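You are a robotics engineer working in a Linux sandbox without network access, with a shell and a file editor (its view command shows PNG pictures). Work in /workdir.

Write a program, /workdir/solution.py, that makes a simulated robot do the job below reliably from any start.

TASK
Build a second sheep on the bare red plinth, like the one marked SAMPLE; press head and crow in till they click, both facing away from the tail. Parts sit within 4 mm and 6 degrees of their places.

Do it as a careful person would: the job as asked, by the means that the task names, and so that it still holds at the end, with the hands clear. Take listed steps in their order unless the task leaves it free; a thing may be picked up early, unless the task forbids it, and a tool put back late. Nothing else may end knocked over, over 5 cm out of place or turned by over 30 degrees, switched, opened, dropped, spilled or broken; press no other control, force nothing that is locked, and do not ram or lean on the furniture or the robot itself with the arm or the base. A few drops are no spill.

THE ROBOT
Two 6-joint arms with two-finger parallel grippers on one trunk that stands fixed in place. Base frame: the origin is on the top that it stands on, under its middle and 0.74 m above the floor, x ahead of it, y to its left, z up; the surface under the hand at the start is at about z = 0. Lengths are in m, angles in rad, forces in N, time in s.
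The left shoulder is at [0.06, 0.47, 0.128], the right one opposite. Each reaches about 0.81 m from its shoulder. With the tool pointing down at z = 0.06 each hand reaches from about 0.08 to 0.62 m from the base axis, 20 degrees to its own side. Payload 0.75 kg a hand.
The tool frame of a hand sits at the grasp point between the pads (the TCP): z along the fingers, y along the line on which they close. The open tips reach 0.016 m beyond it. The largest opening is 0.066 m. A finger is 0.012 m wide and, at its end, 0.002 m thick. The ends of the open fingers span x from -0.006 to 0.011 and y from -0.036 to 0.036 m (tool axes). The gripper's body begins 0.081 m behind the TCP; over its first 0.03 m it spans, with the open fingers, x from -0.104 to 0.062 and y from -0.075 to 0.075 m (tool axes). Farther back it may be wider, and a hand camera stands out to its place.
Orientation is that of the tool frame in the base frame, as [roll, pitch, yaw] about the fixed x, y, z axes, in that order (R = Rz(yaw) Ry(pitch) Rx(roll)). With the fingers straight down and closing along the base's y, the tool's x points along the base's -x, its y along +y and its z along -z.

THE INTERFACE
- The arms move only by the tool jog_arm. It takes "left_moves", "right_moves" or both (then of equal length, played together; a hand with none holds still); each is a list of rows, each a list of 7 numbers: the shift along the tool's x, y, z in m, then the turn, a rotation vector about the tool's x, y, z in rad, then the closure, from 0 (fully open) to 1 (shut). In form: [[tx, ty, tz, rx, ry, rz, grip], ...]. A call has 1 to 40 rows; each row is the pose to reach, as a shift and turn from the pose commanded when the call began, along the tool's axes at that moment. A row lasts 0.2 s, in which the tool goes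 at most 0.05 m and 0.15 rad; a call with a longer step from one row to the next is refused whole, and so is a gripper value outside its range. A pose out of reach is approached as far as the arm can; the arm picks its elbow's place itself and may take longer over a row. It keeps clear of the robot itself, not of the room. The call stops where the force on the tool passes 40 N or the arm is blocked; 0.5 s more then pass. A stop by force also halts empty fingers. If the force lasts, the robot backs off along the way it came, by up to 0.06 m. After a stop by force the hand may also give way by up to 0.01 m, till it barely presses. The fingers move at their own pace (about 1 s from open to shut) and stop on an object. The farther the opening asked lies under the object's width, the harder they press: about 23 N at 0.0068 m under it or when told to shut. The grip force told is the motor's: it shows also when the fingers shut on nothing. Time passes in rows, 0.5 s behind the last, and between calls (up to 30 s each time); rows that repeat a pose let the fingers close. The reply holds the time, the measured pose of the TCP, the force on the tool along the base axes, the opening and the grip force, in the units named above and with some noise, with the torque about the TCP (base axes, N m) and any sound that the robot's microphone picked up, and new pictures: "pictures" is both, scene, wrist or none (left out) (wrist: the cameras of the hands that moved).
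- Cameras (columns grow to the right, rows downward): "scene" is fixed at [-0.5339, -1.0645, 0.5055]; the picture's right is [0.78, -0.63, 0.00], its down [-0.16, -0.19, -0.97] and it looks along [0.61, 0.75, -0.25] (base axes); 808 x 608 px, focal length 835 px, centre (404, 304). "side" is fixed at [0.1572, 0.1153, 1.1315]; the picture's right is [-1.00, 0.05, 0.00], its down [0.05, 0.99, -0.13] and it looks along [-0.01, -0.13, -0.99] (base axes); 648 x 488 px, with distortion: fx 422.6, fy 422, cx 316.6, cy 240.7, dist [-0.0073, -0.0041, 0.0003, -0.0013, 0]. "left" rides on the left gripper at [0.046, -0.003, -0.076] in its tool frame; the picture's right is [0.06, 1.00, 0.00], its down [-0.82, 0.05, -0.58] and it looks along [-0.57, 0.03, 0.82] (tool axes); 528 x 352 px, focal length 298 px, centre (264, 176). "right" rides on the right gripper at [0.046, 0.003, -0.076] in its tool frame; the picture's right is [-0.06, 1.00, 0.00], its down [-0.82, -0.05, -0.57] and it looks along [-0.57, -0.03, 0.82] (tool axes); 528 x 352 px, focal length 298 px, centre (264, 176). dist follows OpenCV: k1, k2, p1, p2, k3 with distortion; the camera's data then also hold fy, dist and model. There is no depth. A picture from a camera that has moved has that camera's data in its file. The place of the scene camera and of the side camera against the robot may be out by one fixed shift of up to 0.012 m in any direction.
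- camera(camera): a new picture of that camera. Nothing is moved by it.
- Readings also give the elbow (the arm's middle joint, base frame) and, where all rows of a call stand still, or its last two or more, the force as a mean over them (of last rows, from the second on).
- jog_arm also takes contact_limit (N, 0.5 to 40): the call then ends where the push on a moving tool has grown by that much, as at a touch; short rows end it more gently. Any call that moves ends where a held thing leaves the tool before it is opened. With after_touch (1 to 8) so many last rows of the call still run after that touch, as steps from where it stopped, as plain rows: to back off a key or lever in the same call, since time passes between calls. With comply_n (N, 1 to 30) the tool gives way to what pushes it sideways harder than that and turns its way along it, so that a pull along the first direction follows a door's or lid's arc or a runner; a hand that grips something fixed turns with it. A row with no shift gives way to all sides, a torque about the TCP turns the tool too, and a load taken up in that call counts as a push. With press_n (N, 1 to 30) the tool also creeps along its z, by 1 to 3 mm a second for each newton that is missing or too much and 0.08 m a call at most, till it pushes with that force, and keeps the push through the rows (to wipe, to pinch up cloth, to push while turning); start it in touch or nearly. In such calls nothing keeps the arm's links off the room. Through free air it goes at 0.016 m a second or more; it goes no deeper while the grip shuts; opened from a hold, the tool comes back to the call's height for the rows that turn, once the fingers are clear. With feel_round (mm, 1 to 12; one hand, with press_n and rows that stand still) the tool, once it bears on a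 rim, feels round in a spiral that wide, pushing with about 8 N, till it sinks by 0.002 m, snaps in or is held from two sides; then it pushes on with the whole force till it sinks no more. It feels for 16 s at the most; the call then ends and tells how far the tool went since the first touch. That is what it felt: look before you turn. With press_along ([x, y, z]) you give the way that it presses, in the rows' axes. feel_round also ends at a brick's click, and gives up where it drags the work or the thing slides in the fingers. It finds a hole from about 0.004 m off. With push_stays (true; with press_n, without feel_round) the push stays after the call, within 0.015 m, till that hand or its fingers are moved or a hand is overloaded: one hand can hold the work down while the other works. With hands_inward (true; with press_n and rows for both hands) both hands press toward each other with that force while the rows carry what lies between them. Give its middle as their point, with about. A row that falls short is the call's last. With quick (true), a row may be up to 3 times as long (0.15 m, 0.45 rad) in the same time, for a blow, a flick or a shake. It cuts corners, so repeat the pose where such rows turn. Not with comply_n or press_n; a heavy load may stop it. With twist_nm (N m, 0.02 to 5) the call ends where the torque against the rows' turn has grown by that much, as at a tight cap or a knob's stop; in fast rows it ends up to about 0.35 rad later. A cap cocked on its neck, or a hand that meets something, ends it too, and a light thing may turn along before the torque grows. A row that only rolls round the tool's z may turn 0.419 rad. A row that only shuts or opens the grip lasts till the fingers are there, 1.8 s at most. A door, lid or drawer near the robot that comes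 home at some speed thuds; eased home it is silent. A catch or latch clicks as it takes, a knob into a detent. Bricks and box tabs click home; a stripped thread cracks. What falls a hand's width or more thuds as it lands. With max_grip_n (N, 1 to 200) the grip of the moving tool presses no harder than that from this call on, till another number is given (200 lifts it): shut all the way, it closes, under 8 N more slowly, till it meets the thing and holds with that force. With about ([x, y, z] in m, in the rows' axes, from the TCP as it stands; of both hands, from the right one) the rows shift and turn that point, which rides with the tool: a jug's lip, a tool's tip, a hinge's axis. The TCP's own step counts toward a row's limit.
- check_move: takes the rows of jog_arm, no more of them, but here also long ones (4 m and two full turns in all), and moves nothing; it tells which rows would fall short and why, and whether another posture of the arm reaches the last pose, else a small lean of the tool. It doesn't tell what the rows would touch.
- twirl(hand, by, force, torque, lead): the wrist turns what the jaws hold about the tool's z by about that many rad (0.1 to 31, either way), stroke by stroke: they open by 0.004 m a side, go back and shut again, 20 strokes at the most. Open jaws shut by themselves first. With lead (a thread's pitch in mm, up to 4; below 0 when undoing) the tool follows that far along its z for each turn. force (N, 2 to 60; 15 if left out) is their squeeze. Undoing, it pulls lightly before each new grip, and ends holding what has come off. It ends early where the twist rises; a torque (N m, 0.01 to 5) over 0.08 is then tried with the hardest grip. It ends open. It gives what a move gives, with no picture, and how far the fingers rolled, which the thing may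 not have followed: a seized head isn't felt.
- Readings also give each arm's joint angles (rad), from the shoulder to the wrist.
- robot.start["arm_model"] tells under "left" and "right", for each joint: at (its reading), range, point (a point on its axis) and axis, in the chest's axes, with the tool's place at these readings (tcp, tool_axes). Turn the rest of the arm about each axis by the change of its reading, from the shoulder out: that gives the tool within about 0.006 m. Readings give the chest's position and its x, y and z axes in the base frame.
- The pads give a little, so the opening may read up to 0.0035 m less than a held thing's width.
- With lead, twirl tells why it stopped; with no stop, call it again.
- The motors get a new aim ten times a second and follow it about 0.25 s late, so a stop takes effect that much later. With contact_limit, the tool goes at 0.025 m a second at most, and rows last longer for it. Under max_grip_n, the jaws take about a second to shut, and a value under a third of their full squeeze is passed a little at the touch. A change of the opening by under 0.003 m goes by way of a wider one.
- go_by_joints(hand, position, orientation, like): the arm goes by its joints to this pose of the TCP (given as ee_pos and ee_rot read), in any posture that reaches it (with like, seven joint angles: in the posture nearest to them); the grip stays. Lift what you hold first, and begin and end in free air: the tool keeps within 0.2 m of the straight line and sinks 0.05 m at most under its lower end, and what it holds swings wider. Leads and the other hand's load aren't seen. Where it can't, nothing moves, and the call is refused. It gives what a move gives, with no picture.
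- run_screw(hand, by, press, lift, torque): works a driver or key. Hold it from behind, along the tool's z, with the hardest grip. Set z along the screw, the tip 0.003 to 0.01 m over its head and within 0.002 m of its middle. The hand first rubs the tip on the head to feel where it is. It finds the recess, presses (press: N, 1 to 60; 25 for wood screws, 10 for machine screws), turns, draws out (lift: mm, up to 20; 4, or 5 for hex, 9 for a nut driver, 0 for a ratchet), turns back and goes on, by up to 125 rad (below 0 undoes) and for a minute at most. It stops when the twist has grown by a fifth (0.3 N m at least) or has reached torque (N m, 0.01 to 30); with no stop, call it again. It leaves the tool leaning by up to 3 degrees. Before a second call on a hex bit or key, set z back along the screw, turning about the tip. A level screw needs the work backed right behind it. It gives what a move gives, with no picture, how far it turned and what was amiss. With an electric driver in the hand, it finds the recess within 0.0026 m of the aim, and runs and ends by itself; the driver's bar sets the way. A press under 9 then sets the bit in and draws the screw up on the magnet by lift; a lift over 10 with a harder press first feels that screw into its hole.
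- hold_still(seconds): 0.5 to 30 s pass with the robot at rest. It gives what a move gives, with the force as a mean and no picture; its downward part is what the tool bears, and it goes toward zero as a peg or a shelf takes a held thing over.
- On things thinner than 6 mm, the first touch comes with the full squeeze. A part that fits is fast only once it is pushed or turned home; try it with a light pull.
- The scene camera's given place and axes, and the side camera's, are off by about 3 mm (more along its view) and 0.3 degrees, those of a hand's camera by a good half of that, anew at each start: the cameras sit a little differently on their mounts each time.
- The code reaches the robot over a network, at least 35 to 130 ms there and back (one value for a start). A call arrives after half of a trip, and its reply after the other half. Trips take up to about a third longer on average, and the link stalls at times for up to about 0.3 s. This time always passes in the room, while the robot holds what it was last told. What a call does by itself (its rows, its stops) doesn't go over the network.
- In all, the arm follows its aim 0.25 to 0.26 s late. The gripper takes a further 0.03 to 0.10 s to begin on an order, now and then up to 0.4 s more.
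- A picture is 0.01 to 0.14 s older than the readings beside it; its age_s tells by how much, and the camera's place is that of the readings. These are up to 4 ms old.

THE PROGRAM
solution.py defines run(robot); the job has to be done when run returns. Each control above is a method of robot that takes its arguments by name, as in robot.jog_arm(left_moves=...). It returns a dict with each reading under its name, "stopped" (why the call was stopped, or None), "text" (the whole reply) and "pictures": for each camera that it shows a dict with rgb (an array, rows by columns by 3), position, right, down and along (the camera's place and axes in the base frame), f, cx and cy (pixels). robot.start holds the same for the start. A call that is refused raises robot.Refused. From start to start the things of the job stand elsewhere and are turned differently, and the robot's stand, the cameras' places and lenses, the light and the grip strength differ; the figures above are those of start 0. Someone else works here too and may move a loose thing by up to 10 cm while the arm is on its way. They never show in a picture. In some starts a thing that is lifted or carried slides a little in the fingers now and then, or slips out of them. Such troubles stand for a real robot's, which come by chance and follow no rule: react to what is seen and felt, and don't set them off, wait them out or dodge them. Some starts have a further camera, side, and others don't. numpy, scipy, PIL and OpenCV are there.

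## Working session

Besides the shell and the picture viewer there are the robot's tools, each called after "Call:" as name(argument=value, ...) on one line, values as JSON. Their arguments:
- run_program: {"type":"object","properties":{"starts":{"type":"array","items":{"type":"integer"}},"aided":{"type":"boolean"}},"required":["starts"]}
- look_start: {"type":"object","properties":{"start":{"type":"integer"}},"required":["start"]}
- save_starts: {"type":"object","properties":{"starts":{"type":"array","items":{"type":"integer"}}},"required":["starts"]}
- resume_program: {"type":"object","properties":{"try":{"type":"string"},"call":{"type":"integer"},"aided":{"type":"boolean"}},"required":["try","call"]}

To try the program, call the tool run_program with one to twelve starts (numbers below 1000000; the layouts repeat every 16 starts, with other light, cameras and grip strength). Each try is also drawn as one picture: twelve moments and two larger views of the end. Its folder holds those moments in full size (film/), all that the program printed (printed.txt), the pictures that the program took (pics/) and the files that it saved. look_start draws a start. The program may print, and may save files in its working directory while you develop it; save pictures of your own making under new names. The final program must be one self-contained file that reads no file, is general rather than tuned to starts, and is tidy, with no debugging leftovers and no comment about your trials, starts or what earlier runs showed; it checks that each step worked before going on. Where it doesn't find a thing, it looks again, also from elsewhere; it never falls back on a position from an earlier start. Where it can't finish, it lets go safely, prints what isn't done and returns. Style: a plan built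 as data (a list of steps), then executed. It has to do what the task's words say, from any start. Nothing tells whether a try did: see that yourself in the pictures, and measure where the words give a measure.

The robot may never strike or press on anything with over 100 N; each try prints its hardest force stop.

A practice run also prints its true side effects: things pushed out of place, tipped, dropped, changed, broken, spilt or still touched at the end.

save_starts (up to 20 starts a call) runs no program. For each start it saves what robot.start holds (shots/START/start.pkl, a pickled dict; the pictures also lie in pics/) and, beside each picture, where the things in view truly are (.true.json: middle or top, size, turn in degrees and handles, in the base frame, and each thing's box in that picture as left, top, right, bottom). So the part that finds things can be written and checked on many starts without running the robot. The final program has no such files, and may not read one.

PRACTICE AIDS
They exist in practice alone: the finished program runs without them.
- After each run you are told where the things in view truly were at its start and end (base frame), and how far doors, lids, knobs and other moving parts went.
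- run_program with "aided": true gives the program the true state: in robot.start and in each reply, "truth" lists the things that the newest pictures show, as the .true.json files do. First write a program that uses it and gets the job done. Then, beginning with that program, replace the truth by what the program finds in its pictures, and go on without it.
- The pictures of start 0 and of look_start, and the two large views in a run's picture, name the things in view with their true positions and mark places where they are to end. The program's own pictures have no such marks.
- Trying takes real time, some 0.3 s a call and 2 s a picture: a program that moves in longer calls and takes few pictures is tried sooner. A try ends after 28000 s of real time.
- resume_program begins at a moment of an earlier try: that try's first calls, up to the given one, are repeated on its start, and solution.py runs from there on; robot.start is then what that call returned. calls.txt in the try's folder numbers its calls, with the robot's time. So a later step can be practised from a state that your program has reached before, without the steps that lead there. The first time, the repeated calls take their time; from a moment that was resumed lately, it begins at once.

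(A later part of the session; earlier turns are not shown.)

```bash
cd /workdir; cat src/a_geometry.py src/e_arm.py
```

```text
import contextlib
import functools
import heapq
import itertools
import re
from collections import Counter
from dataclasses import dataclass, replace

import cv2
import numpy as np
from scipy.spatial import ConvexHull, cKDTree
from scipy.spatial.transform import Rotation

MM = 0.001
DEG = np.pi / 180
UP = np.array([0.0, 0.0, 1.0])


class Setback(Exception):
    """A step did not work; it may be tried again after a new look."""


# ---------------------------------------------------------------- geometry

def turn(vector):
    return Rotation.from_rotvec(vector).as_matrix()


def rotvec(R):
    return Rotation.from_matrix(R).as_rotvec()


def rx(a):
    c, s = np.cos(a), np.sin(a)
    return np.array([[1, 0, 0], [0, c, -s], [0, s, c]])


def ry(a):
    c, s = np.cos(a), np.sin(a)
    return np.array([[c, 0, s], [0, 1, 0], [-s, 0, c]])


def rz(a):
    c, s = np.cos(a), np.sin(a)
    return np.array([[c, -s, 0], [s, c, 0], [0, 0, 1]])


def pose(R=np.eye(3), p=(0, 0, 0)):
    T = np.eye(4)
    T[:3, :3], T[:3, 3] = R, p
    return T


def shift(x=0.0, y=0.0, z=0.0):
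    return pose(p=(x, y, z))


def inv(T):
    return pose(T[:3, :3].T, -T[:3, :3].T @ T[:3, 3])


def apply(T, points):
    return np.asarray(points) @ T[:3, :3].T + T[:3, 3]


def nudge(T, v):
    """T turned by v[:3] and shifted by v[3:], in its own axes."""
    return T @ pose(turn(v[:3]), v[3:])


def between(A, B):
    """The nudge that takes A to B."""
    D = inv(A) @ B
    return np.r_[rotvec(D[:3, :3]), D[:3, 3]]


def norm(v):
    return np.linalg.norm(v, axis=-1)


def unit(v):
    return v / norm(v)[..., None]


def angle(a, b):
    return np.arctan2(norm(np.cross(a, b)), np.dot(a, b))


def wrap(a):
    return (a + np.pi) % (2 * np.pi) - np.pi


def heading(T):
    return np.arctan2(T[1, 0], T[0, 0])


def upright(T, z=0.0):
    return pose(rz(heading(T)), (T[0, 3], T[1, 3], z))


def sphere_points(n):
    k = np.arange(n) + 0.5
    z, a = 1 - 2 * k / n, k * np.pi * (3 - 5 ** 0.5)
    return np.c_[np.sqrt(1 - z * z) * np.cos(a), np.sqrt(1 - z * z) * np.sin(a), z]


# -------------------------------------------------------------------- arms

UPPER_ARM, FOREARM, HAND, CRANK = 0.3059, 0.3, 0.1997, 0.1959
JOINT_LOW = np.array([-2.9, -0.9, 0.3, -2.85, 0.3, -2.95])
JOINT_HIGH = np.array([2.9, 1.17, 2.75, 2.85, 2.13, 2.95])
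DOWN = np.diag([-1.0, 1.0, -1.0])
RUN_UP = np.array([0.6, 1.2, 0.7, 0.6, 0.6, 0.6]) * DEG
WIDE = 66


def skeleton(hand, q):
    """Elbow, wrist and tool pose at the joint angles q."""
    elbow = SHOULDERS[hand] + (rz(q[0]) @ ry(q[1] + CRANK))[:, 2] * UPPER_ARM
    R = rz(q[0]) @ ry(q[1] + q[2])
    wrist = elbow + R[:, 2] * FOREARM
    R = R @ rz(q[3]) @ ry(q[4]) @ rz(q[5])
    return elbow, wrist, pose(R, wrist + R[:, 2] * HAND)


def joints_for(hand, T):
    """Joint angles for a tool pose; the elbow's is out of range where the pose is out of reach."""
    w = T[:3, 3] - HAND * T[:3, 2] - SHOULDERS[hand]
    bend = np.arccos(np.clip((w @ w - UPPER_ARM ** 2 - FOREARM ** 2) / (2 * UPPER_ARM * FOREARM), -1, 1))
    lean = np.arctan2(np.hypot(*w[:2]), w[2]) - np.arctan2(FOREARM * np.sin(bend), UPPER_ARM + FOREARM * np.cos(bend))
    waist = np.arctan2(w[1], w[0])
    M = (rz(waist) @ ry(lean + bend)).T @ T[:3, :3]
    return np.array([waist, lean - CRANK, bend + CRANK, np.arctan2(M[1, 2], M[0, 2]),
                     np.arccos(np.clip(M[2, 2], -1, 1)), np.arctan2(M[2, 1], -M[2, 0])])


def joint_room(q):
    return np.minimum(q - JOINT_LOW, JOINT_HIGH - q).min()


def shoulder_load(q):
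    """The torque of the arm's weight on the shoulder, in N m."""
    fore = q[1] + q[2]
    lean = np.cos(fore) * np.cos(q[3]) * np.sin(q[4]) + np.sin(fore) * np.cos(q[4])
    return 5.76 * np.sin(q[1] + CRANK) + 3.62 * np.sin(fore) + 0.69 * lean


def trailing(q, way):
    """How far each joint rests from its command after turning one way or the other."""
    load = shoulder_load(q)
    return DEG * np.where(way > 0, [-0.2, 0.08 * load - 0.2, 0, -0.22, -0.3, -0.2],
                          [0.2, 0.29 * load + 0.6, 1, 0.21, 0.22, 0.24])


class Arm:
    """One arm. Poses are true ones: the readings put right by the calibration in errors."""

    def __init__(self, robot, hand):
        self.robot, self.hand = robot, hand
        self.errors, self.clicked = np.zeros(7), False
        self.read(robot.start)
        self.command, self.aim, self.way, self.trim = self.q, self.q, np.zeros(6), np.zeros((2, 6))
        self.synced, self.grip, self.reluctance = False, 0.0, 0.0 if hand == "left" else 0.3
        picture = robot.start["pictures"][hand]
        camera = pose(np.column_stack([picture[k] for k in ("right", "down", "along")]), picture["position"])
        self.mount = inv(self.reading) @ pose(turn(rotvec(camera[:3, :3])), camera[:3, 3])
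        self.nominal_mount, self.mount_support = self.mount, 0.3
        self.grey, self.load, self.held_by = None, None, None

    def read(self, reply):
        self.reply = reply
        R = Rotation.from_euler("xyz", reply[self.hand + "_ee_rot"]).as_matrix()
        self.reading = pose(R, reply[self.hand + "_ee_pos"])
        self.q = joints_for(self.hand, self.reading)
        self.gap = reply[self.hand + "_finger_gap"] / MM
        self.force = np.array(reply[self.hand + "_contact_force"])
        self.clicked |= bool(re.search(r"heard:.*(snap|click)", reply["text"]))

    def tool_at(self, q, errors=None):
        return skeleton(self.hand, q + self.offsets(q, errors))[2]

    def offsets(self, q, errors=None):
        errors = self.errors if errors is None else errors
        return errors[:6] + np.array([0, errors[6] * (shoulder_load(q) - 6), 0, 0, 0, 0])

    @property
    def tool(self):
        return self.tool_at(self.q)

    def joints(self, T):
        q = joints_for(self.hand, T)
        return q - self.offsets(q)

    def slack(self):
        """Aim at the present posture; gives the command at which no joint pushes either way."""
        self.aim, self.way = self.q, np.zeros(6)
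        return self.q - (trailing(self.q, np.ones(6)) + trailing(self.q, -np.ones(6))) / 2

    def relax(self):
        self.send(self.in_rows(self.command, self.slack(), 0.012))

    def sync(self):
        """Make the commanded pose a known one; the arm must be in free air."""
        self.command = self.slack()
        T = skeleton(self.hand, self.command)[2]
        self.call("go_by_joints", hand=self.hand, position=T[:3, 3].tolist(),
                  orientation=Rotation.from_matrix(T[:3, :3]).as_euler("xyz").tolist(),
                  like=list(self.reply[self.hand + "_joint angles"]))
        self.synced = True

    def call(self, control, **arguments):
        try:
            self.read(getattr(self.robot, control)(**arguments))
        except self.robot.Refused as refusal:
            raise Setback(f"the {self.hand} arm refused a move: {refusal}") from refusal
        if self.reply["stopped"]:
            self.slack()
            self.command, self.synced = self.q, False
            raise Setback(f"the {self.hand} arm was stopped: {self.reply['stopped']}")
        if "out of reach" in self.reply["text"]:
            self.command, self.synced = self.slack(), False
            raise Setback(f"the {self.hand} arm fell short")

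    def send(self, commands, **options):
        """Play joint commands as rows."""
        for first in range(0, len(commands), 40):
            batch, origin = commands[first:first + 40], skeleton(self.hand, self.command)[2]
            steps = [between(origin, skeleton(self.hand, q)[2]) for q in batch]
            rows = [[*v[3:].tolist(), *v[:3].tolist(), self.grip] for v in steps]
            self.call("jog_arm", **{self.hand + "_moves": rows}, pictures="none", **options)
            self.command = batch[-1]

    def follow(self, route, pace=0.04):
        """Take the joints through the route, commanding each ahead by as much as it trails."""
        commands, aim, way = [self.command], self.aim, self.way
        for goal in route:
            step = goal - aim
            turning = (np.sign(step) != way) & ((np.abs(step) > 0.08 * DEG) | (way == 0))
            way = np.where(turning, np.where(step > 0, 1, -1), way)
            ahead = np.where(way > 0, *self.trim)
            if turning[:3].any() and pace < 0.03:
                commands += self.in_rows(commands[-1], aim - trailing(aim, way) - ahead, 0.04)
            aim = np.where(step * way > 0, goal, aim)
            commands += self.in_rows(commands[-1], aim - trailing(aim, way) - ahead, pace)
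        self.send(commands[1:])
        self.aim, self.way = aim, way

    def in_rows(self, a, b, pace):
        for n in itertools.count(1):
            marks = np.linspace(a, b, n + 1)
            poses = [skeleton(self.hand, q)[2] for q in marks]
            steps = np.array([between(A, B) for A, B in zip(poses, poses[1:])])
            if norm(steps[:, 3:]).max() < pace and norm(steps[:, :3]).max() < 0.14 and np.abs(b - a).max() < 0.25 * n:
                return list(marks[1:])

    def line(self, A, B, spacing=0.01):
        """Joint angles along the straight way from pose A to pose B."""
        v = between(A, B)
        n = int(max(norm(v[3:]) / spacing, norm(v[:3]) / 0.08)) + 1
        return [self.joints(nudge(A, v * k / n)) for k in range(1, n + 1)]

    @property
    def target(self):
        return self.tool_at(self.aim)

    def slide(self, T, pace=0.012):
        self.follow(self.line(self.target, T), pace)

    def arrive(self, T, back, point=PAD, within=0.7 * MM, tries=6):
        """Reach T from the direction back, so that a point on the tool is on that line.

        Joints stick on small steps, so every one of them gets a run-up.
        """
        goal = self.joints(T)
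        lead = self.joints(shift(*back * 0.008) @ T) - goal
        lead = np.where(lead < 0, -1, 1) * np.maximum(np.abs(lead), RUN_UP)
        for attempt in range(tries):
            self.follow([goal + lead * share for share in (1, 0.65, 0.35, 0.15, 0.05, 0)], 0.025)
            miss = apply(self.tool, point) - apply(T, point)
            slack = 1 + 0.2 * attempt
            if norm(np.cross(miss, back)) < within * slack and abs(miss @ back) < 3 * within * slack:
                break
            error = (self.q - goal).clip(-0.6 * DEG, 0.6 * DEG)
            self.trim += np.array([lead < 0, lead > 0]) * error / (1.3 + 0.5 * attempt)
        return miss

    def heave(self, height):
        """Raise the tool a little by the shoulder alone, so that it can't dip first; a click ends it."""
        goal = self.tool[2, 3] + height
        for _ in range(10):
            if self.tool[2, 3] < goal and not self.clicked:
                self.follow([self.aim - np.array([0, 0.3 * DEG, 0, 0, 0, 0])])

    @property
    def holds(self):
        return self.gap > self.held_by.width * 0.6 - 1.5

    def open(self, gap=WIDE):
        self.set_grip(1 - gap / WIDE)

    def set_grip(self, grip, **options):
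        self.grip = float(np.clip(grip, 0, 1))
        self.send([self.command], **options)

    def snap(self):
        view = View(self.robot.camera(camera=self.hand)["pictures"][self.hand], self.tool @ self.mount, self.grey)
        view.arm, view.q, view.gap = self, self.q, round(self.gap, 1)
        return view

    def mask(self, view, solids, border):
        view.free[:] = 1
        for solid in solids:
            view.paint(view.free, solid, inv(self.mount), 0)
        view.free = cv2.erode(view.free, np.ones((border, border), np.uint8))

    def mask_fingers(self, view):
        self.mask(view, fingers(view.gap).solids + knuckles(view.gap).solids, 5)

    def fit_mount(self, view):
        """Find where the camera sits from the outline of the fingers."""
        self.mask(view, knuckles(view.gap).solids, 31)
        still, view.T, view.doubt = view.T, np.eye(4), spread(0.001, 0.01)
        fits = [fit_pose(fingers(view.gap), inv(self.nominal_mount), [view], spread(0.17, 1.7),
                         (8, 6, 4, 3, 2, 2), first=inv(shift(x * MM, y * MM) @ self.nominal_mount))
                for x in (0, -2.5, 2.5) for y in (0, -2.5, 2.5)]
        best = max(fits, key=lambda fit: fit.support)
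        if best.support > self.mount_support:
            self.mount, self.mount_support = inv(best.T), best.support
        view.T = still
```

```bash
cd /workdir; cat src/g_space.py src/h_grips.py
```

```text
# ------------------------------------------------------------- free space

MARGIN = 0.02
PARKING = {"left": pose(DOWN, (0.33, 0.41, 0.32)), "right": pose(DOWN, (0.33, -0.47, 0.32))}


@functools.cache
def hand_balls(gap):
    """Balls that cover the hand, in the tool's frame: their centres and radii."""
    centres, radii = [], []
    for shape, spacing, radius in ((fingers(1), 0.0025, 0), (knuckles(1), 0.006, 0.002), (PALM, 0.012, 0.005)):
        points = np.vstack([shape.skin(spacing)[0], shape.points])
        if shape is not PALM:
            points[:, 1] += np.sign(points[:, 1]) * (gap - 1) / 2 * MM
        centres.append(points)
        radii.append(np.full(len(points), float(radius)))
    return np.vstack(centres), np.concatenate(radii)


def link_balls(hand, q):
    """Balls that cover the arm from the crank of the upper arm to the hand."""
    elbow, wrist, T = skeleton(hand, q)
    crank = SHOULDERS[hand] + (rz(q[0]) @ ry(q[1]))[:, 2] * 0.3
    centres = np.vstack([crank, np.linspace(elbow, wrist, 9), wrist + 0.04 * T[:3, 2]])
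    return centres, np.r_[0.035, 0.045, 0.03, 0.03, 0.03, 0.03, 0.04, 0.042, 0.045, 0.045, 0.045]


@functools.cache
def parked_arm(hand):
    centres, radii = link_balls(hand, joints_for(hand, PARKING[hand]))
    tool = apply(PARKING[hand], np.vstack([PALM.points, fingers(WIDE).points]))
    forearm = (centres[:, None] + radii[:, None, None] * sphere_points(30)).reshape(-1, 3)
    return Shape([Solid("other", points / MM) for points in (tool, forearm)])


class Space:
    """The room round one arm while the other is parked, with the spared things left out."""

    def __init__(self, world, arm, spared=(), floor=0.0):
        self.arm, self.corner, self.floor = arm, world.corner, floor
        self.things = [t for t in world.things if t not in spared and t.on is not arm]
        found = [(thing.shape, thing.pose) for thing in self.things]
        found += [(parked_arm(other.hand), shift()) for other in world.arms if other is not arm]
        self.obstacles = [(shape, inv(T)) for shape, T in found]
        self.middles = np.array([apply(T, shape.middle) for shape, T in found])
        self.radii = np.array([shape.radius for shape, _ in found])

    def balls_clearance(self, centres, radii, horizon):
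        low, high = (centres - radii[:, None]).min(0), (centres + radii[:, None]).max(0)
        least = min(horizon, *(self.corner - high[:2]), low[2] - self.floor)
        for k in np.nonzero(norm(self.middles - self.middles.clip(low, high)) < self.radii + horizon)[0]:
            shape, back = self.obstacles[k]
            least = min(least, shape.clearance(apply(back, centres), radii, horizon))
        return least

    def thing_clearance(self, shape, T, horizon=MARGIN):
        points = shape.skin(shape.radius / 14)[0]
        return self.balls_clearance(apply(T, points), np.zeros(len(points)), horizon)

    def clearance(self, q, gap=None, horizon=MARGIN, laden=True):
        """How far arm, hand and load are from everything, at the joint readings q."""
        q = q + self.arm.offsets(q)
        T, load = skeleton(self.arm.hand, q)[2], self.arm.load
        centres, radii = hand_balls(round(self.arm.gap if gap is None else gap))
        return min(self.balls_clearance(apply(T, centres), radii, horizon),
                   self.balls_clearance(*link_balls(self.arm.hand, q), horizon),
                   self.thing_clearance(load.shape, T @ load.T, horizon) if load and laden else horizon)

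    def reaches(self, T, gap, horizon=MARGIN, laden=False):
        """The hand's clearance at a tool pose; negative also where that is out of reach."""
        q = self.arm.joints(T)
        return self.clearance(q, gap, horizon, laden) if joint_room(q) > 0.03 else -1

    def raised(self, q, height, back=0.0):
        """Joint angles with the tool drawn back and lifted to a height, as far as the joints allow."""
        T = self.arm.tool_at(q) @ shift(z=-back)
        T[2, 3] = max(T[2, 3], height)
        return self.arm.joints(T).clip(JOINT_LOW + 0.02, JOINT_HIGH - 0.02)

    def detours(self, a, b):
        yield []
        heights = [self.arm.tool_at(q)[2, 3] for q in (a, b)]
        for rise in (0, 0.04, 0.09, 0.15, 0.22):
            top = max(heights) + rise
            middle = [self.raised((a + b) / 2, top)]
            yield middle
            for backs in ((0, 0), (0.06, 0), (0, 0.06), (0.06, 0.06)):
                first, last = ([self.raised(q, z + (top - z) * t, back) for t in (0.01 if back else 0.5, 1)]
                               for q, z, back in zip((a, b), heights, backs))
                yield first + last[::-1]
                yield first + middle + last[::-1]
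        rng = np.random.default_rng(0)
        for attempt in range(200):
            size = (0.1 + attempt / 200) * np.array([0.5, 0.4, 0.4, 0.6, 0.6, 0.6])
            first, last = ([self.raised(q, z + rng.uniform(0, 0.05), rng.uniform(0, 0.08)),
                            self.raised(q + size * rng.normal(size=6), z + rng.uniform(0.05, 0.25))]
                           for q, z in zip((a, b), heights))
            yield first + last[::-1]

    def route(self, a, b):
        """Joint angles that lead from a to b with a margin, which tapers toward close ends."""
        if joint_room(b) < 0 or self.clearance(b) < 0:
            raise Setback(f"no room for the {self.arm.hand} arm")
        ends = [(self.arm.tool_at(q)[:3, 3], self.clearance(q) - 2 * MM) for q in (a, b)]

        def clear(q, taper):
            place = self.arm.tool_at(q)[:3, 3]
            margins = [min(room + taper * norm(place - p), 5 * MM + 0.6 * taper * norm(place - p)) for p, room in ends]
            return self.clearance(q) >= min(0.9 * MARGIN, *margins)

        for taper, tries in ((0.2, 51), (0.05, 51), (0.1, None)):
            for vias in itertools.islice(self.detours(a, b), tries):
                marks = np.vstack([np.linspace(p, q, 2 + int(np.abs(q - p) @ [40, 40, 30, 15, 15, 8]))
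                                   for p, q in zip([a, *vias], [*vias, b])])
                if all(clear(q, taper) for q in marks[np.argsort(np.arange(len(marks)) * 0.382 % 1)]):
                    return [q for q in vias for _ in range(2)] + [b]
        raise Setback(f"no free way for the {self.arm.hand} arm")

    def hidden(self, eye, points, spared):
        """The share of the points that the things, but for the spared ones, hide from an eye."""
        covered = np.zeros(len(points), bool)
        for thing, (shape, back) in itertools.zip_longest(self.things, self.obstacles):
            seen = apply(back, eye), apply(back, points)
            for solid in () if thing in spared else shape.solids:
                covered |= solid.hides(*seen)
        return covered.mean()

    def viewpoint(self, points, distance, spared=(), apart_from=(), lowest=0.0):
        """The cost and joint angles of a clear view of the points, from a direction unlike the given ones."""
        arm, target, options = self.arm, points.mean(0), []
        ray = arm.mount[:3, :3] @ GAZE
        for azimuth, tilt, far in itertools.product(np.arange(24) * 15, range(-40, 31, 10), (1, 1.25)):
            R = rz(azimuth * DEG) @ ry(-tilt * DEG) @ DOWN
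            T = pose(R, target - R @ (arm.mount[:3, 3] + far * distance * ray))
            q, line = arm.joints(T), R @ ray
            if joint_room(q) > 0.06 and T[2, 3] > lowest:
                likeness_of_views = sum(max(0, 0.7 - angle(line, other)) for other in apart_from)
                cost = 0.15 * np.abs(q - arm.q) @ [2, 2, 2, 1, 1, 0.7] + angle(line, -UP) ** 2 + far
                options.append((cost + 4 * likeness_of_views, q, apply(T, arm.mount[:3, 3])))
        best, best_cost = None, np.inf
        for cost, q, eye in sorted(options, key=lambda option: option[0]):
            if cost < best_cost and self.clearance(q) >= MARGIN:
                cost += 4 * self.hidden(eye, points, spared)
                if cost < best_cost:
                    best, best_cost = q, cost
        return best_cost, best


# ------------------------------------------------------------------- grips

@dataclass
class Grip:
    """The tool's pose in a thing's frame; the thing's width there and the opening to come with, in mm."""
    T: np.ndarray
    width: float
    opening: float
    cost: float = 0.0


def pinch(centre, R):
    """The tool pose with the pads on a centre, given in mm, pointing down the z axis of R."""
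    return pose(R @ DOWN, np.array(centre) * MM - R @ DOWN @ PAD)


def round_grips(T, frame, width, slopes, cost=0.0):
    """Grips across the z axis of a frame on a thing at T; the slope is the tool's from that axis.

    With a slope over 0 the camera is on the side to which the axis points.
    """
    up = (T @ frame)[2, :3]
    level = np.arctan2(up[1], up[0])
    sides = np.arange(24) * 15 if abs(up[2]) > 0.85 else np.add.outer((0, 180), (-24, -12, 0, 12, 24)).ravel()
    for side, slope in itertools.product(sides, slopes):
        R = rz(level + side * DEG) @ ry(slope * DEG)
        if up @ R[:, 2] > 0.3:
            for play, shallow, extra in ((14, 1.5, 0), (9, 1.5, 0.2), (9, 3.5, 0.6)):
                yield Grip(frame @ pinch(shallow * R[:, 2], R), width, width + play, cost + extra)


def top_grips(centre, width, opening, slopes=(0, 10, -10, 20, -20), axes=np.eye(3)):
    """Grips from above that close along a thing's y axis."""
    for side, slope in itertools.product((0, np.pi), slopes):
        yield Grip(pinch(centre, axes @ rz(side) @ ry(slope * DEG)), width, opening, abs(slope) / 30)


def fitting_grips(name, T):
    """Grips on a part at T that leave it free to go into its place."""
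    if name == "body":
        for x in (0, 8, -8):
            yield from (replace(g, cost=g.cost + abs(x) / 20) for g in top_grips((x, 0, 35), 57, WIDE))
            for side in (-1, 1):
                yield from top_grips((x, side * 4, 30), 60, WIDE, axes=rx(-side * np.pi / 2))
    elif name == "leg":
        for slope in (0, -12, 60, 70):
            yield from round_grips(T, shift(z=66 * MM), 10, [slope], abs(slope) / 40)
    else:
        for height in {"head": (8, 10), "crow": (2, 3.5)}[name]:
            yield from round_grips(T, shift(z=height * MM), {"head": 22, "crow": 16}[name], range(0, 91, 5))


def turning_grips(name):
    """Grips from above on head or crow, also askew for places that are far off."""
    centre, width, opening = {"head": ((14, 0, 28), 25.5, 40), "crow": ((-1, 0, 27), 18, 34)}[name]
    for askew in (0, 14, -14):
        for grip in top_grips(centre, width, opening, (0, 10, -10, 20, -20, 30, -30), rx(askew * DEG)):
            yield replace(grip, cost=grip.cost + abs(askew) / 10)


def carrying_grips(name, T):
    """Grips that only serve to move a part at T."""
    if name == "body":
        yield from fitting_grips(name, T)
        return
    waists = {"leg": [((0, 0, z), 0, 10, abs(z - 40) / 50) for z in (14, 40, 66)],
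              "head": [((0, 0, 9), 0, 22, 0), ((14, 0, 27.4), 107.5, 26.5, 0.1), ((0, 0, -8), 0, 8, 0.4)],
              "crow": [((0, 0, 2), 0, 16, 0), ((-14, 0, 21.2), 68.3, 20.5, 0.2), ((-37, 0, 14.8), 67.1, 8, 0.4),
                       ((0, 0, -8), 0, 8, 0.4), ((16, 0, 39.8), 50, 17, 0.6)]}
    for centre, pitch, width, cost in waists[name]:
        yield from round_grips(T, pose(ry(pitch * DEG), np.array(centre) * MM), width, range(-170, 181, 10), cost)


def centred(T, grip):
    """Where a thing at T in the tool's frame gets to as the fingers shut on it."""
    G = T @ grip.T
    centre = apply(G, PAD)
    axis = np.cross(G[:3, 1], (0, 1, 0))
    return shift(centre[0], 0, centre[2]) @ pose(turn(axis)) @ shift(*-centre) @ T


# ---------------------------------------------------------------- choosing

STANDOFF = 0.045


def effort(arm, q):
    """The cost of a posture: more near the joints' ends and far from the present one."""
    return 3 * max(0.0, 0.3 - joint_room(q)) + 0.03 * np.abs(q - arm.q).sum() if joint_room(q) > 0.05 else np.inf


def crowding(space, poses, enough=1 * MM):
    """The cost of passing some tool poses, each with its opening: more where there is little room."""
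    room = 8 * MM
    for T, gap in poses:
        room = min(room, space.reaches(T, gap, 8 * MM))
        if room < enough:
            return np.inf
    return 2 * MM / max(room, 0.7 * MM) - 0.25


def way_in(T, grip, rise=0.04):
    """The tool poses and openings on the way to a grip at T, and up from it."""
    return [(T, grip.width + 5), (T, grip.opening), (T @ shift(z=-0.012), grip.opening),
            (T @ shift(z=-0.025), grip.opening), (T @ shift(z=-STANDOFF), WIDE), (shift(z=rise) @ T, grip.opening)]


def floor_under(thing):
    """The bench's height as it is seen at a thing that lies on it."""
    return thing.bottom if abs(thing.bottom) < 5 * MM else 0.0


def best_goal(world, arm, thing, grip, held, goals, enough=1 * MM):
    """The cost and pose of the best of the goals for a thing that lies at held in the tool."""
    space, best = Space(world, arm, [thing]), (np.inf, None)
    options = [(cost + effort(arm, arm.joints(goal @ inv(held))), goal) for goal, cost in goals]
    for cost, goal in sorted(options, key=lambda option: option[0]):
        if cost >= best[0]:
            break
        T = goal @ inv(held)
        poses = [T, shift(z=0.02) @ T, shift(z=0.045) @ T, shift(z=0.09) @ T, T @ shift(z=-0.02), T @ shift(z=-STANDOFF)]
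        cost += crowding(space, [(P, grip.opening) for P in poses], enough)
        if cost < best[0] and space.thing_clearance(thing.shape, shift(z=0.022) @ goal, 3 * MM) > 0:
            best = cost, goal
    return best


def best_grip(world, thing, grips, goals, enough=1 * MM):
    """The cost, arm and grip with which a thing is best taken to one of the goals."""
    spaces = {arm: Space(world, arm, floor=floor_under(thing)) for arm in world.arms}
    outlook = min((cost for _, cost in goals), default=0) + 0.5
    queue = sorted((grip.cost + arm.reluctance + effort(arm, arm.joints(thing.pose @ grip.T)) + outlook, k, 0, arm, grip)
                   for k, (grip, arm) in enumerate(itertools.product(grips, world.arms)))
    while queue and queue[0][0] < np.inf:
        cost, k, stage, arm, grip = heapq.heappop(queue)
        if stage == 0:
            cost += crowding(spaces[arm], way_in(thing.pose @ grip.T, grip), enough)
        elif stage == 1:
            cost += best_goal(world, arm, thing, grip, inv(grip.T), goals)[0] - outlook
        else:
            return cost, arm, grip
        heapq.heappush(queue, (cost, k, stage + 1, arm, grip))
    return np.inf, None, None


def best_turn(world, thing, height):
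    """The arm and grip with which a part is best turned ahead in its socket, and the turn that will remain."""
    yaw, lift, options = heading(thing.misfit), shift(z=height - thing.misfit[2, 3]), []
    for grip, arm, share in itertools.product(turning_grips(thing.name), world.arms, (1, 0.5, 0.25)):
        arc = [thing.pose @ grip.T]
        arc += [lift @ thing.pose @ pose(rz(-yaw * share * t)) @ grip.T for t in np.linspace(0, 1, 7)]
        joints = np.array([arm.joints(T) for T in arc])
        if np.abs(np.diff(joints, axis=0)).max() < 1:
            cost = grip.cost + arm.reluctance + 4 * (1 - share) + max(effort(arm, q) for q in joints)
            options.append((cost, arm, grip, arc, yaw * (1 - share)))
    spaces = {arm: (Space(world, arm), Space(world, arm, [thing])) for arm in world.arms}
    for cost, arm, grip, arc, rest in sorted(options, key=lambda option: option[0]):
        passed = [(T, grip.opening) for T in arc + [arc[-1] @ shift(z=-STANDOFF)]]
        if cost + crowding(spaces[arm][0], way_in(arc[0], grip, 0)) + crowding(spaces[arm][1], passed) < np.inf:
            return arm, grip, rest
    raise Setback(f"no way to turn the {thing.name}")


def free_spots(world, thing, orientations=None):
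    """Goals on the bench at which a part lies in the open, within the left arm's reach."""
    with world.foreseeing(thing):
        space, spots = Space(world, world.arms[0], [thing], floor=-1), []
    for x, y in itertools.product(np.arange(0.12, 0.56, 0.025), np.arange(-0.16, 0.42, 0.025)):
        near, high = (space.balls_clearance(np.array([[x, y, z]]), np.zeros(1), 0.13) for z in (0.01, 0.14))
        reach, way = (norm(place[:2] - (x, y)) for place in (SHOULDERS["left"], thing.middle))
        if near > thing.shape.radius + 0.005 and reach > 0.24 and way > 0.03:
            spots.append((15 * max(0, 0.08 - near) + 10 * (0.13 - high) + 8 * max(0, reach - 0.52) + way, x, y))
    chosen = []
    for cost, x, y in sorted(spots):
        if all(np.hypot(x - a, y - b) > 0.07 for _, a, b in chosen):
            chosen.append((cost, x, y))
    goals = []
    for R, k in itertools.product(orientations or RESTS[thing.name][:1 if thing is world.body else 2], range(12)):
        R = rz(k * np.pi / 6) @ R
        middle, lift = R @ thing.shape.middle, 2 * MM - (thing.shape.points @ R[2]).min()
        goals += [(pose(R, (x - middle[0], y - middle[1], lift)), cost) for cost, x, y in chosen[:10]]
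    return goals
```

```bash
cd /workdir; cat src/i_builder.py
```

```text
# ------------------------------------------------------------------ skills

SURVEY = {"left": [(0.30, 0.30), (0.48, 0.22), (0.42, 0.0), (0.17, 0.05), (0.30, -0.12)],
          "right": [(0.32, -0.28), (0.44, -0.17), (0.17, -0.14)]}
SEARCH = list(itertools.product((0.14, 0.33, 0.52), (-0.28, -0.1, 0.08, 0.26, 0.42)))
SAFE_HEIGHT = 0.265


@dataclass(frozen=True)
class Joint:
    """How a kind of part goes into its place; lengths are in mm."""
    sunk: float     # the length of the overlap of pin and hole
    proud: float    # how far over its seat the part stays until it clicks
    let_go: float   # the height over its seat at which it is let go
    slack: float    # how far over its seat a part without a click may seem to be
    room: float     # the height over its seat at which the fingers must still be free
    aside: float    # how far aside it waits, so that the camera sees past it
    push: float     # the force, in N, with which it may be urged into its hole
    top: tuple      # where to press it


JOINTS = {"leg": Joint(LEG_DEPTH, 0, -1, 5, 0, 14, 14, (0, 0, LEG_LENGTH)),
          "body": Joint(15, 0, -1, 2.5, 0, 75, 11, (4, 0, BODY_TOP)),
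          "head": Joint(PEG_LENGTH, 5.5, 5.5, 0, 6, 0, 11, (0, 0, 48)),
          "crow": Joint(PEG_LENGTH, 1.5, 6, 0, 8, 0, 11, (-0.5, 0, 39.2))}
TOUCH = 8           # N, as read with the joints' friction
TURNING_HEIGHT = 7  # mm over the seat, so that the peg can't click while it turns
PROBES = [(0, 0), (0, 0), (1.5, 0), (-1.5, 0), (0, 1.5), (0, -1.5), (3, 0), (-3, 0)]


def in_hole(part):
    misfit = part.misfit
    square = angle(misfit[:3, 2], UP) < 10 * DEG and (part.name != "body" or abs(misfit[1, 0]) < 0.15)
    return square and norm(misfit[:2, 3]) < 4 * MM and abs(misfit[2, 3]) < (JOINTS[part.name].sunk - 2) * MM


def faces_ahead(part):
    return abs(heading(part.misfit)) < (6 if part.home else 3) * DEG


def settle(part, clicked=False):
    """Take a part to rest in its hole at the turn that it has; the body fits either way round."""
    if part.name == "body" and part.misfit[0, 0] < 0:
        part.seat = part.seat @ pose(rz(np.pi))
    proud = JOINTS[part.name].proud
    turned = pose(rz(heading(part.misfit)), UP * (0 if clicked else proud) * MM)
    part.put(part.host.pose @ part.seat @ turned, part.host)
    part.home = clicked and proud > 0


class Builder:
    def __init__(self, robot):
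        self.left, self.right = self.arms = [Arm(robot, "left"), Arm(robot, "right")]
        self.world = World(self.arms)
        self.active, self.lifted, self.clear = None, False, False
        self.ready, self.misses = set(), Counter()

    # ---- moving

    def travel(self, arm, q):
        if self.active not in (None, arm):
            self.park(self.active)
        self.active, self.clear = arm, False
        arm.follow(Space(self.world, arm).route(arm.aim, q))

    def park(self, arm):
        arm.follow(Space(self.world, arm).route(arm.aim, arm.joints(PARKING[arm.hand])))

    def lift_arms(self):
        for arm in (self.right, self.left):
            arm.sync()
            arm.open()
            T, shoulder = arm.tool, SHOULDERS[arm.hand]
            if arm is self.right and T[1, 3] > -0.2:
                T[:2, 3] = shoulder[:2] + 0.42 * unit(T[:2, 3] - shoulder[:2])
            T[2, 3] = max(T[2, 3], 0.31)
            arm.slide(T, 0.04)
        self.right.follow([self.right.joints(PARKING["right"])])
        self.active, self.lifted = self.left, True

    def clear_hands(self):
        for arm in self.arms:
            self.park(arm)
        self.active, self.clear = None, True

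    # ---- looking

    def snap(self, arm):
        view = arm.snap()
        if arm.grey is None:
            arm.grey = view.grey
        if arm.mount_support < 0.7 and view.gap > 60 and arm.load is None:
            arm.fit_mount(view)
        arm.mask_fingers(view)
        self.world.calibration.refresh(view)
        return view

    def look(self, points, distance, arms=None, spared=(), **options):
        """A view of some points by the hand that gets the best one; None if no hand gets any."""
        choices = []
        for arm in arms or self.arms:
            cost, q = Space(self.world, arm).viewpoint(np.array(points, float), distance, spared, **options)
            choices.append((cost + 2 * (arm.load is not None) + 0.5 * (arm is not self.active), q, arm))
        _, q, arm = min(choices, key=lambda choice: choice[0])
        if q is None:
            return None
        self.travel(arm, q)
        view = self.snap(arm)
        self.world.notice(view)
        return view

    def spot(self, thing, view, **options):
        """Search a view for a thing whose place is not known. A small one stays lost till it is seen closely."""
        fit = view and self.world.search(thing, [view], **options)
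        if fit:
            self.world.accept(thing, fit)
            thing.lost = bool(thing.rests)
        return bool(fit)

    def survey(self):
        for arm in self.arms:
            for x, y in SURVEY[arm.hand]:
                missing = [thing for thing in self.world.loose if thing.T is None]
                if arm is self.left or missing:
                    view = self.look([(x, y, 0)], 0.4, [arm], lowest=SAFE_HEIGHT)
                    for thing in missing:
                        self.spot(thing, view)
        for thing in self.world.loose:
            if thing.T is None and not thing.rests:
                self.locate(thing)

    def sweep(self, thing):
        """Views in which to look for a thing: from two sides where it was, then all over the bench."""
        places, lines = list(SEARCH), []
        if thing.T is not None:
            last = thing.middle[:2]
            places = [last, last] + sorted(places, key=lambda place: norm(place - last))
        known = all(t.T is not None and not t.lost for t in (self.world.sample, self.world.lantern, self.world.plinth))
        for place in places:
            scatter = self.world.rng.normal(size=2) * 0.02
            view = self.look([(*place + scatter, 0.01)], 0.3 if known else 0.4, spared=[thing], apart_from=lines[-1:],
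                             lowest=0.15 if known else SAFE_HEIGHT)
            if view:
                lines.append(view.line)
                yield view

    def locate(self, thing):
        if not any(self.spot(thing, view) for view in self.sweep(thing)):
            raise Setback(f"the {thing.name} can't be found")

    def find(self, thing):
        """Close views of a small thing that lies about; every likely blot is looked at closely."""
        refuted = []
        if thing.T is not None and (views := self.inspect(thing)):
            return views
        for view in self.sweep(thing):
            if self.spot(thing, view, where=around(refuted, 0.03, False), least=0.33):
                if views := self.inspect(thing):
                    return views
                refuted.append(thing.T[:3, 3])
        raise Setback(f"the {thing.name} can't be found")

    def inspect(self, thing):
        """Two close views from different sides, if they show the thing and not another small one."""
        world, views, near = self.world, [], around([thing.middle], 0.07)
        points = apply(thing.pose, thing.shape.skin(0.008)[0])
        for _ in range(2):
            view = self.look(points, 0.17 + thing.shape.radius / 2, [views[0].arm] if views else None, [thing],
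                             apart_from=[view.line for view in views])
            views += [view] if view else []
        thing.lost = True
        fit = views and world.search(thing, views, near, 0.47)
        if not fit:
            return []
        for rival in world.parts:
            if rival.rests and rival.shape is not thing.shape and (rival.T is None or rival.lost) and fit.support < 0.75:
                other = world.search(rival, views, around([fit.T[:3, 3]], 0.035), fit.support)
                if other and other.merit > fit.merit:
                    world.accept(rival, other)
                    return []
        world.accept(thing, fit)
        return views

    def track(self, thing, views, degrees=3, millimetres=4):
        """Bring a thing's place up to date; if the last view should show it, it must be about where it was."""
        if self.world.in_sight(thing, views[-1]) < (20 if thing.host else 40):
            return
        fit = self.world.refit(thing, views, degrees, millimetres, starts=8)
        if fit.support < 0.45:
            while thing.home and thing.on is thing.host:
                thing = thing.on
            thing.lost = True
            raise Setback(f"the {thing.name} is not where it was")
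        self.world.accept(thing, fit)

    def examine(self, thing, view):
        """See how a part sits on its host. One that needs no click is home if it lies in its seat."""
        joint = JOINTS[thing.name]
        self.track(thing.host, [view])
        self.track(thing, [view], 6, 2.5)
        if not in_hole(thing):
            thing.lost = True
            raise Setback(f"the {thing.name} is not in its hole")
        if not joint.proud and thing.misfit[2, 3] < joint.slack * MM and angle(thing.misfit[:3, 2], UP) < 5 * DEG:
            thing.T, thing.home = thing.seat, True

    # ---- handling

    def grasp(self, arm, thing, grip, views=()):
        arm.open()
        arm.held_by, arm.clicked = grip, False
        self.travel(arm, arm.joints(thing.pose @ grip.T @ shift(z=-STANDOFF)))
        view = self.snap(arm)
        if thing.on is None:
            self.track(thing, [*views, view])
        else:
            self.track(thing.on, [view])
        T = thing.pose @ grip.T
        if crowding(Space(self.world, arm, floor=floor_under(thing)), way_in(T, grip, 0), -2.5 * MM) == np.inf:
            raise Setback(f"no room for the fingers at the {thing.name}")
        arm.open(grip.opening)
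        arm.slide(T @ shift(z=-0.008))
        arm.arrive(T, -T[:3, 2])
        self.track(thing, [self.snap(arm)], 3, 1.5)
        if norm(apply(arm.tool, PAD) - apply(thing.pose @ grip.T, PAD)) > 1.5 * MM:
            arm.arrive(thing.pose @ grip.T, -T[:3, 2])
        arm.relax()
        arm.set_grip(1)
        if not -4 < arm.gap - grip.width < 1.5:
            raise Setback(f"the fingers shut to {arm.gap:.0f} mm on the {thing.name}")
        thing.put(thing.pose, arm)
        thing.T, arm.load = centred(thing.T, grip), thing

    def pick_up(self, arm, thing, grip, views=()):
        self.grasp(arm, thing, grip, views)
        arm.slide(shift(z=0.04) @ arm.target)
        self.check_load(arm, self.snap(arm), 3 if thing.name == "leg" else 7)

    def check_load(self, arm, view, degrees=4):
        """See that the load is still held, and how it lies in the fingers; tells if that could be seen."""
        world, thing = self.world, arm.load
        if not arm.holds:
            raise Setback(f"the {thing.name} slipped out")
        view.free = world.unclaimed(thing, view, ["hole"], 9)
        fit = world.refit(thing, [view], degrees, 2.5, starts=8)
        if fit.support < 0.72:
            slid = max(world.search_hand(thing, view), key=lambda fit: fit.merit)
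            fit = slid if slid.support > fit.support + 0.06 else fit
        if fit.support > 0.4:
            world.accept(thing, fit)
        return fit.support > 0.4

    def over(self, arm, place, height):
        """The tool pose that holds the load so many mm over a place."""
        return shift(*place[:3, 2] * height * MM) @ place @ inv(arm.load.T)

    def lower(self, arm, T, goal, push=TOUCH):
        """Lower the tool to goal mm over the pose T, or till it sticks against a push; tells where it got."""
        def height(tool):
            return (tool[2, 3] - T[2, 3]) / MM

        while height(arm.tool) > goal + 0.5 and height(arm.tool) - height(arm.target) < 1.3 * push:
            before = height(arm.tool)
            arm.slide(shift(z=(height(arm.target) - 2) * MM) @ T, 0.004)
            if before - height(arm.tool) < 0.8 and arm.force[2] > push:
                break
        return height(arm.tool)

    def release(self, arm, host):
        """Take the pressure off, let go and draw back."""
        thing, arm.load = arm.load, None
        thing.put(thing.pose, host)
        try:
            arm.relax()
            arm.open(arm.held_by.opening)
            arm.slide(arm.target @ shift(z=-STANDOFF))
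            arm.open()
        finally:
            if host:
                settle(thing, arm.clicked)

    def put_down(self, arm):
        """Lay the load on a free spot of the bench, if possible in a way in which it rests."""
        thing = arm.load
        spots = free_spots(self.world, thing)
        spots += [(T, cost + 5) for T, cost in free_spots(self.world, thing, [DOWN @ thing.T[:3, :3]])]
        for enough in (-1 * MM, -5 * MM):
            goal = best_goal(self.world, arm, thing, arm.held_by, thing.T, spots, enough)[1]
            if goal is not None:
                break
        else:
            raise Setback(f"no place to put the {thing.name} down")
        self.travel(arm, arm.joints(shift(z=0.04) @ goal @ inv(thing.T)))
        self.check_load(arm, self.snap(arm))
        T = goal @ inv(thing.T)
        arm.slide(shift(z=0.006) @ T)
        self.lower(arm, T, -6)
        self.release(arm, None)
        thing.rests = RESTS[thing.name]

    def empty_hands(self, keep=None):
        for arm in self.arms:
            if arm.load not in (None, keep):
                self.put_down(arm)

    def seats(self, thing):
        """The goals for a part on its host: a round pin goes in at any turn, and can be turned later."""
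        turns = {"leg": [(a, 0) for a in range(0, 360, 15)], "body": [(0, 0), (180, 0)]}.get(
            thing.name, [(a, 0.8 * (a != 0) + abs(a) / 450) for a in range(-165, 166, 15)])
        lifted = self.world.place(thing) @ shift(z=JOINTS[thing.name].room * MM)
        return [(lifted @ pose(rz(a * DEG)), cost) for a, cost in turns]

    def fitting_grip(self, thing):
        return best_grip(self.world, thing, list(fitting_grips(thing.name, thing.pose)), self.seats(thing))

    def move_aside(self, thing, views):
        """Lay a part in the open, if need be with a grip that brushes past its neighbours; tells if there is one."""
        grips, spots = list(carrying_grips(thing.name, thing.pose)), free_spots(self.world, thing)
        for enough in (1 * MM, -1.5 * MM):
            _, arm, grip = best_grip(self.world, thing, grips, spots, enough)
            if arm:
                self.pick_up(arm, thing, grip, views)
                self.put_down(arm)
                return True
        return False

    def lay_ready(self, thing):
        """See that head or crow can be taken once the sheep stands; if not, move it now."""
        self.empty_hands()
        views = self.find(thing)
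        with self.world.foreseeing(thing):
            cost = self.fitting_grip(thing)[0]
        if cost < 2.5 or not self.move_aside(thing, views):
            self.ready.add(thing)

    def fetch(self, thing):
        """Take a part so that it can go into its place; if it lies badly for that, move it first."""
        views = self.find(thing) if thing.rests and thing.on is None else []
        if thing.name == "leg" and thing.pose[2, 2] < -0.1:
            thing.put(thing.pose @ pose(rx(np.pi), UP * LEG_LENGTH * MM))
        if views and in_hole(thing):
            settle(thing)
            return None
        _, arm, grip = self.fitting_grip(thing)
        if arm:
            self.pick_up(arm, thing, grip, views)
        elif not self.move_aside(thing, views):
            raise Setback(f"no grip on the {thing.name}")
        return arm

    def fit(self, thing):
        """Put a part into its place, short of any click."""
        world, joint, host = self.world, JOINTS[thing.name], thing.host
        looks = [(22, host)] if thing is world.body else [(75, world.plinth), (22, host)]
        self.empty_hands(keep=thing)
        arm = thing.on if isinstance(thing.on, Arm) else self.fetch(thing)
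        if arm is None:
            return
        goal = best_goal(world, arm, thing, arm.held_by, thing.T, self.seats(thing), -1.5 * MM)[1]
        if goal is None:
            self.put_down(arm)
            return
        seat, held = inv(host.pose) @ goal @ shift(z=-joint.room * MM), thing.T
        for height, seen in looks:
            spots = [self.over(arm, host.pose @ seat, joint.sunk + height) @ shift(y=side * joint.aside * MM)
                     for side in (1, -1)]
            space = Space(world, arm)
            self.travel(arm, arm.joints(max(spots, key=lambda T: space.reaches(T, arm.gap, 8 * MM, laden=True))))
            view = self.snap(arm)
            self.track(seen, [view], 3, 6 if seen is world.plinth else 3)
            in_view = self.check_load(arm, view)
            if angle(held[:3, 2], thing.T[:3, 2]) > 8 * DEG:
                raise Setback(f"the {thing.name} swung in the fingers")
        if not in_view:
            self.put_down(arm)
            raise Setback(f"the {thing.name} can't be made out in the fingers")
        self.thread(arm, seat)
        self.release(arm, host)
        view = thing is world.body and self.look(apply(thing.pose, BODY.skin(0.015)[0]), 0.19, [arm], [thing])
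        self.examine(thing, view or self.snap(arm))

    def thread(self, arm, seat):
        """Line the load up over its hole and lower it in."""
        thing, joint, host = arm.load, JOINTS[arm.load.name], arm.load.host
        probe = np.array(PROBES[self.misses[thing] % len(PROBES)]) * MM
        seat, tip = shift(*probe) @ seat, UP * thing.shape.low[2]
        for height in (18, 11):
            arm.slide(self.over(arm, host.pose @ seat, joint.sunk + height))
        arm.arrive(self.over(arm, host.pose @ seat, joint.sunk + 3.5), UP, apply(thing.T, tip))
        T = self.over(arm, host.pose @ seat, 0)
        if self.lower(arm, T, joint.sunk - 6, joint.push) > joint.sunk - 4:
            self.misses[thing] += 1
            raise Setback(f"the {thing.name} did not enter its hole")
        self.lower(arm, T, joint.let_go)

    def face(self, thing):
        """Turn head or crow in its socket to face away from the tail, or a part of the way."""
        if thing.home:
            raise Setback(f"the {thing.name} is fast")
        arm, grip, goal = best_turn(self.world, thing, TURNING_HEIGHT * MM)
        self.grasp(arm, thing, grip)
        arm.heave(0.004 - thing.misfit[2, 3])
        self.check_load(arm, self.snap(arm), 3)
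        seat, yaw, height = thing.host.pose @ thing.seat, heading(thing.misfit), TURNING_HEIGHT
        for a in np.linspace(yaw, goal, int(abs(yaw - goal) / 0.3) + 2):
            if not arm.clicked:
                arm.slide(self.over(arm, seat @ pose(rz(a)), height), 0.004)
                height += 0.5 * (TURNING_HEIGHT - thing.misfit[2, 3] / MM)
        self.lower(arm, self.over(arm, seat @ pose(rz(heading(thing.misfit))), 0), JOINTS[thing.name].let_go)
        self.release(arm, thing.host)
        self.examine(thing, self.snap(arm))

    def press(self, thing):
        """Press a part home with the fingertips; where it is far off, the hand leans back toward its shoulder."""
        world, joint, options = self.world, JOINTS[thing.name], []
        for arm, a, lean in itertools.product(self.arms, range(0, 360, 90), (0, 10, 20, 30)):
            if thing is not world.crow or a % 180:
                across = thing.pose[:3, :3].T @ unit(np.cross(thing.middle - SHOULDERS[arm.hand], UP))
                tips = pinch(joint.top, turn(across * lean * DEG) @ rz(a * DEG)) @ shift(z=PAD[2] - FINGERTIP)
                T = shift(z=0.005) @ thing.pose @ tips
                cost = arm.reluctance + lean / 10 + max(effort(arm, arm.joints(shift(z=z) @ T)) for z in (0, 0.03))
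                options.append((cost + crowding(Space(world, arm), [(T, 4), (shift(z=0.03) @ T, WIDE)]), arm, tips))
        cost, arm, tips = min(options, key=lambda option: option[0])
        if cost == np.inf:
            raise Setback(f"no way to press the {thing.name}")
        self.travel(arm, arm.joints(shift(z=0.035) @ thing.pose @ tips))
        self.examine(thing, self.snap(arm))
        if thing.home or joint.proud and not faces_ahead(thing):
            return
        T, drift, arm.clicked = thing.pose @ tips, np.zeros(3), False
        arm.open(4)
        arm.slide(shift(z=0.012) @ T)
        arm.arrive(shift(z=0.004) @ T, UP)
        most = min(arm.force[2] + (30 if joint.proud else 15), 35)
        for depth in np.arange(0, 46, 2) * MM:
            arm.slide(shift(*drift - depth * UP) @ T, 0.004)
            drift[:2] -= 0.8 * (apply(arm.tool, PAD) - apply(T, PAD))[:2]
            if arm.clicked or arm.force[2] > most:
                break
        settle(thing, arm.clicked)
        arm.slide(shift(z=0.035) @ T)
        arm.open()
        if not thing.home:
            self.examine(thing, self.snap(arm))
        if not thing.home:
            raise Setback(f"the {thing.name} did not go home")

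    def back_off(self, arm):
        """Get the hand into free air, upward or backward, and make its commanded pose known."""
        space = Space(self.world, arm)
        for _ in range(3):
            if space.clearance(arm.q) < 0.008:
                if arm.load is None and arm.held_by and 6 < arm.gap < arm.held_by.opening:
                    arm.open(arm.held_by.opening)
                ways = [UP] if arm.load else [UP, -arm.tool[:3, 2]]
                way = max(ways, key=lambda way: sum(
                    space.reaches(shift(*way * far) @ arm.tool, arm.gap) for far in (0.01, 0.02, 0.03)))
                arm.slide(shift(*way * 0.03) @ arm.tool)
        if not arm.synced:
            arm.sync()

    def recover(self):
        """After a setback: draw back, and look again for whatever is lost."""
        arm, world = self.active, self.world
        if arm is None:
            return
        if arm.load and not arm.holds:
            thing, arm.load = arm.load, None
            thing.put(shift(z=-thing.bottom) @ thing.pose)
            thing.lost = True
        self.back_off(arm)
        if arm.load is None:
            arm.open()
        for thing in world.loose + world.legs:
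            if thing.lost and thing.host and thing.T is not None:
                thing.put(thing.pose)
                thing.rests, thing.lost = RESTS[thing.name], True
            elif thing.lost:
                self.locate(thing)

    def give_up(self):
        """Put down what is held and clear the hands, as far as that can be done."""
        for act in (self.recover, self.empty_hands, self.clear_hands):
            with contextlib.suppress(Setback):
                act()
```

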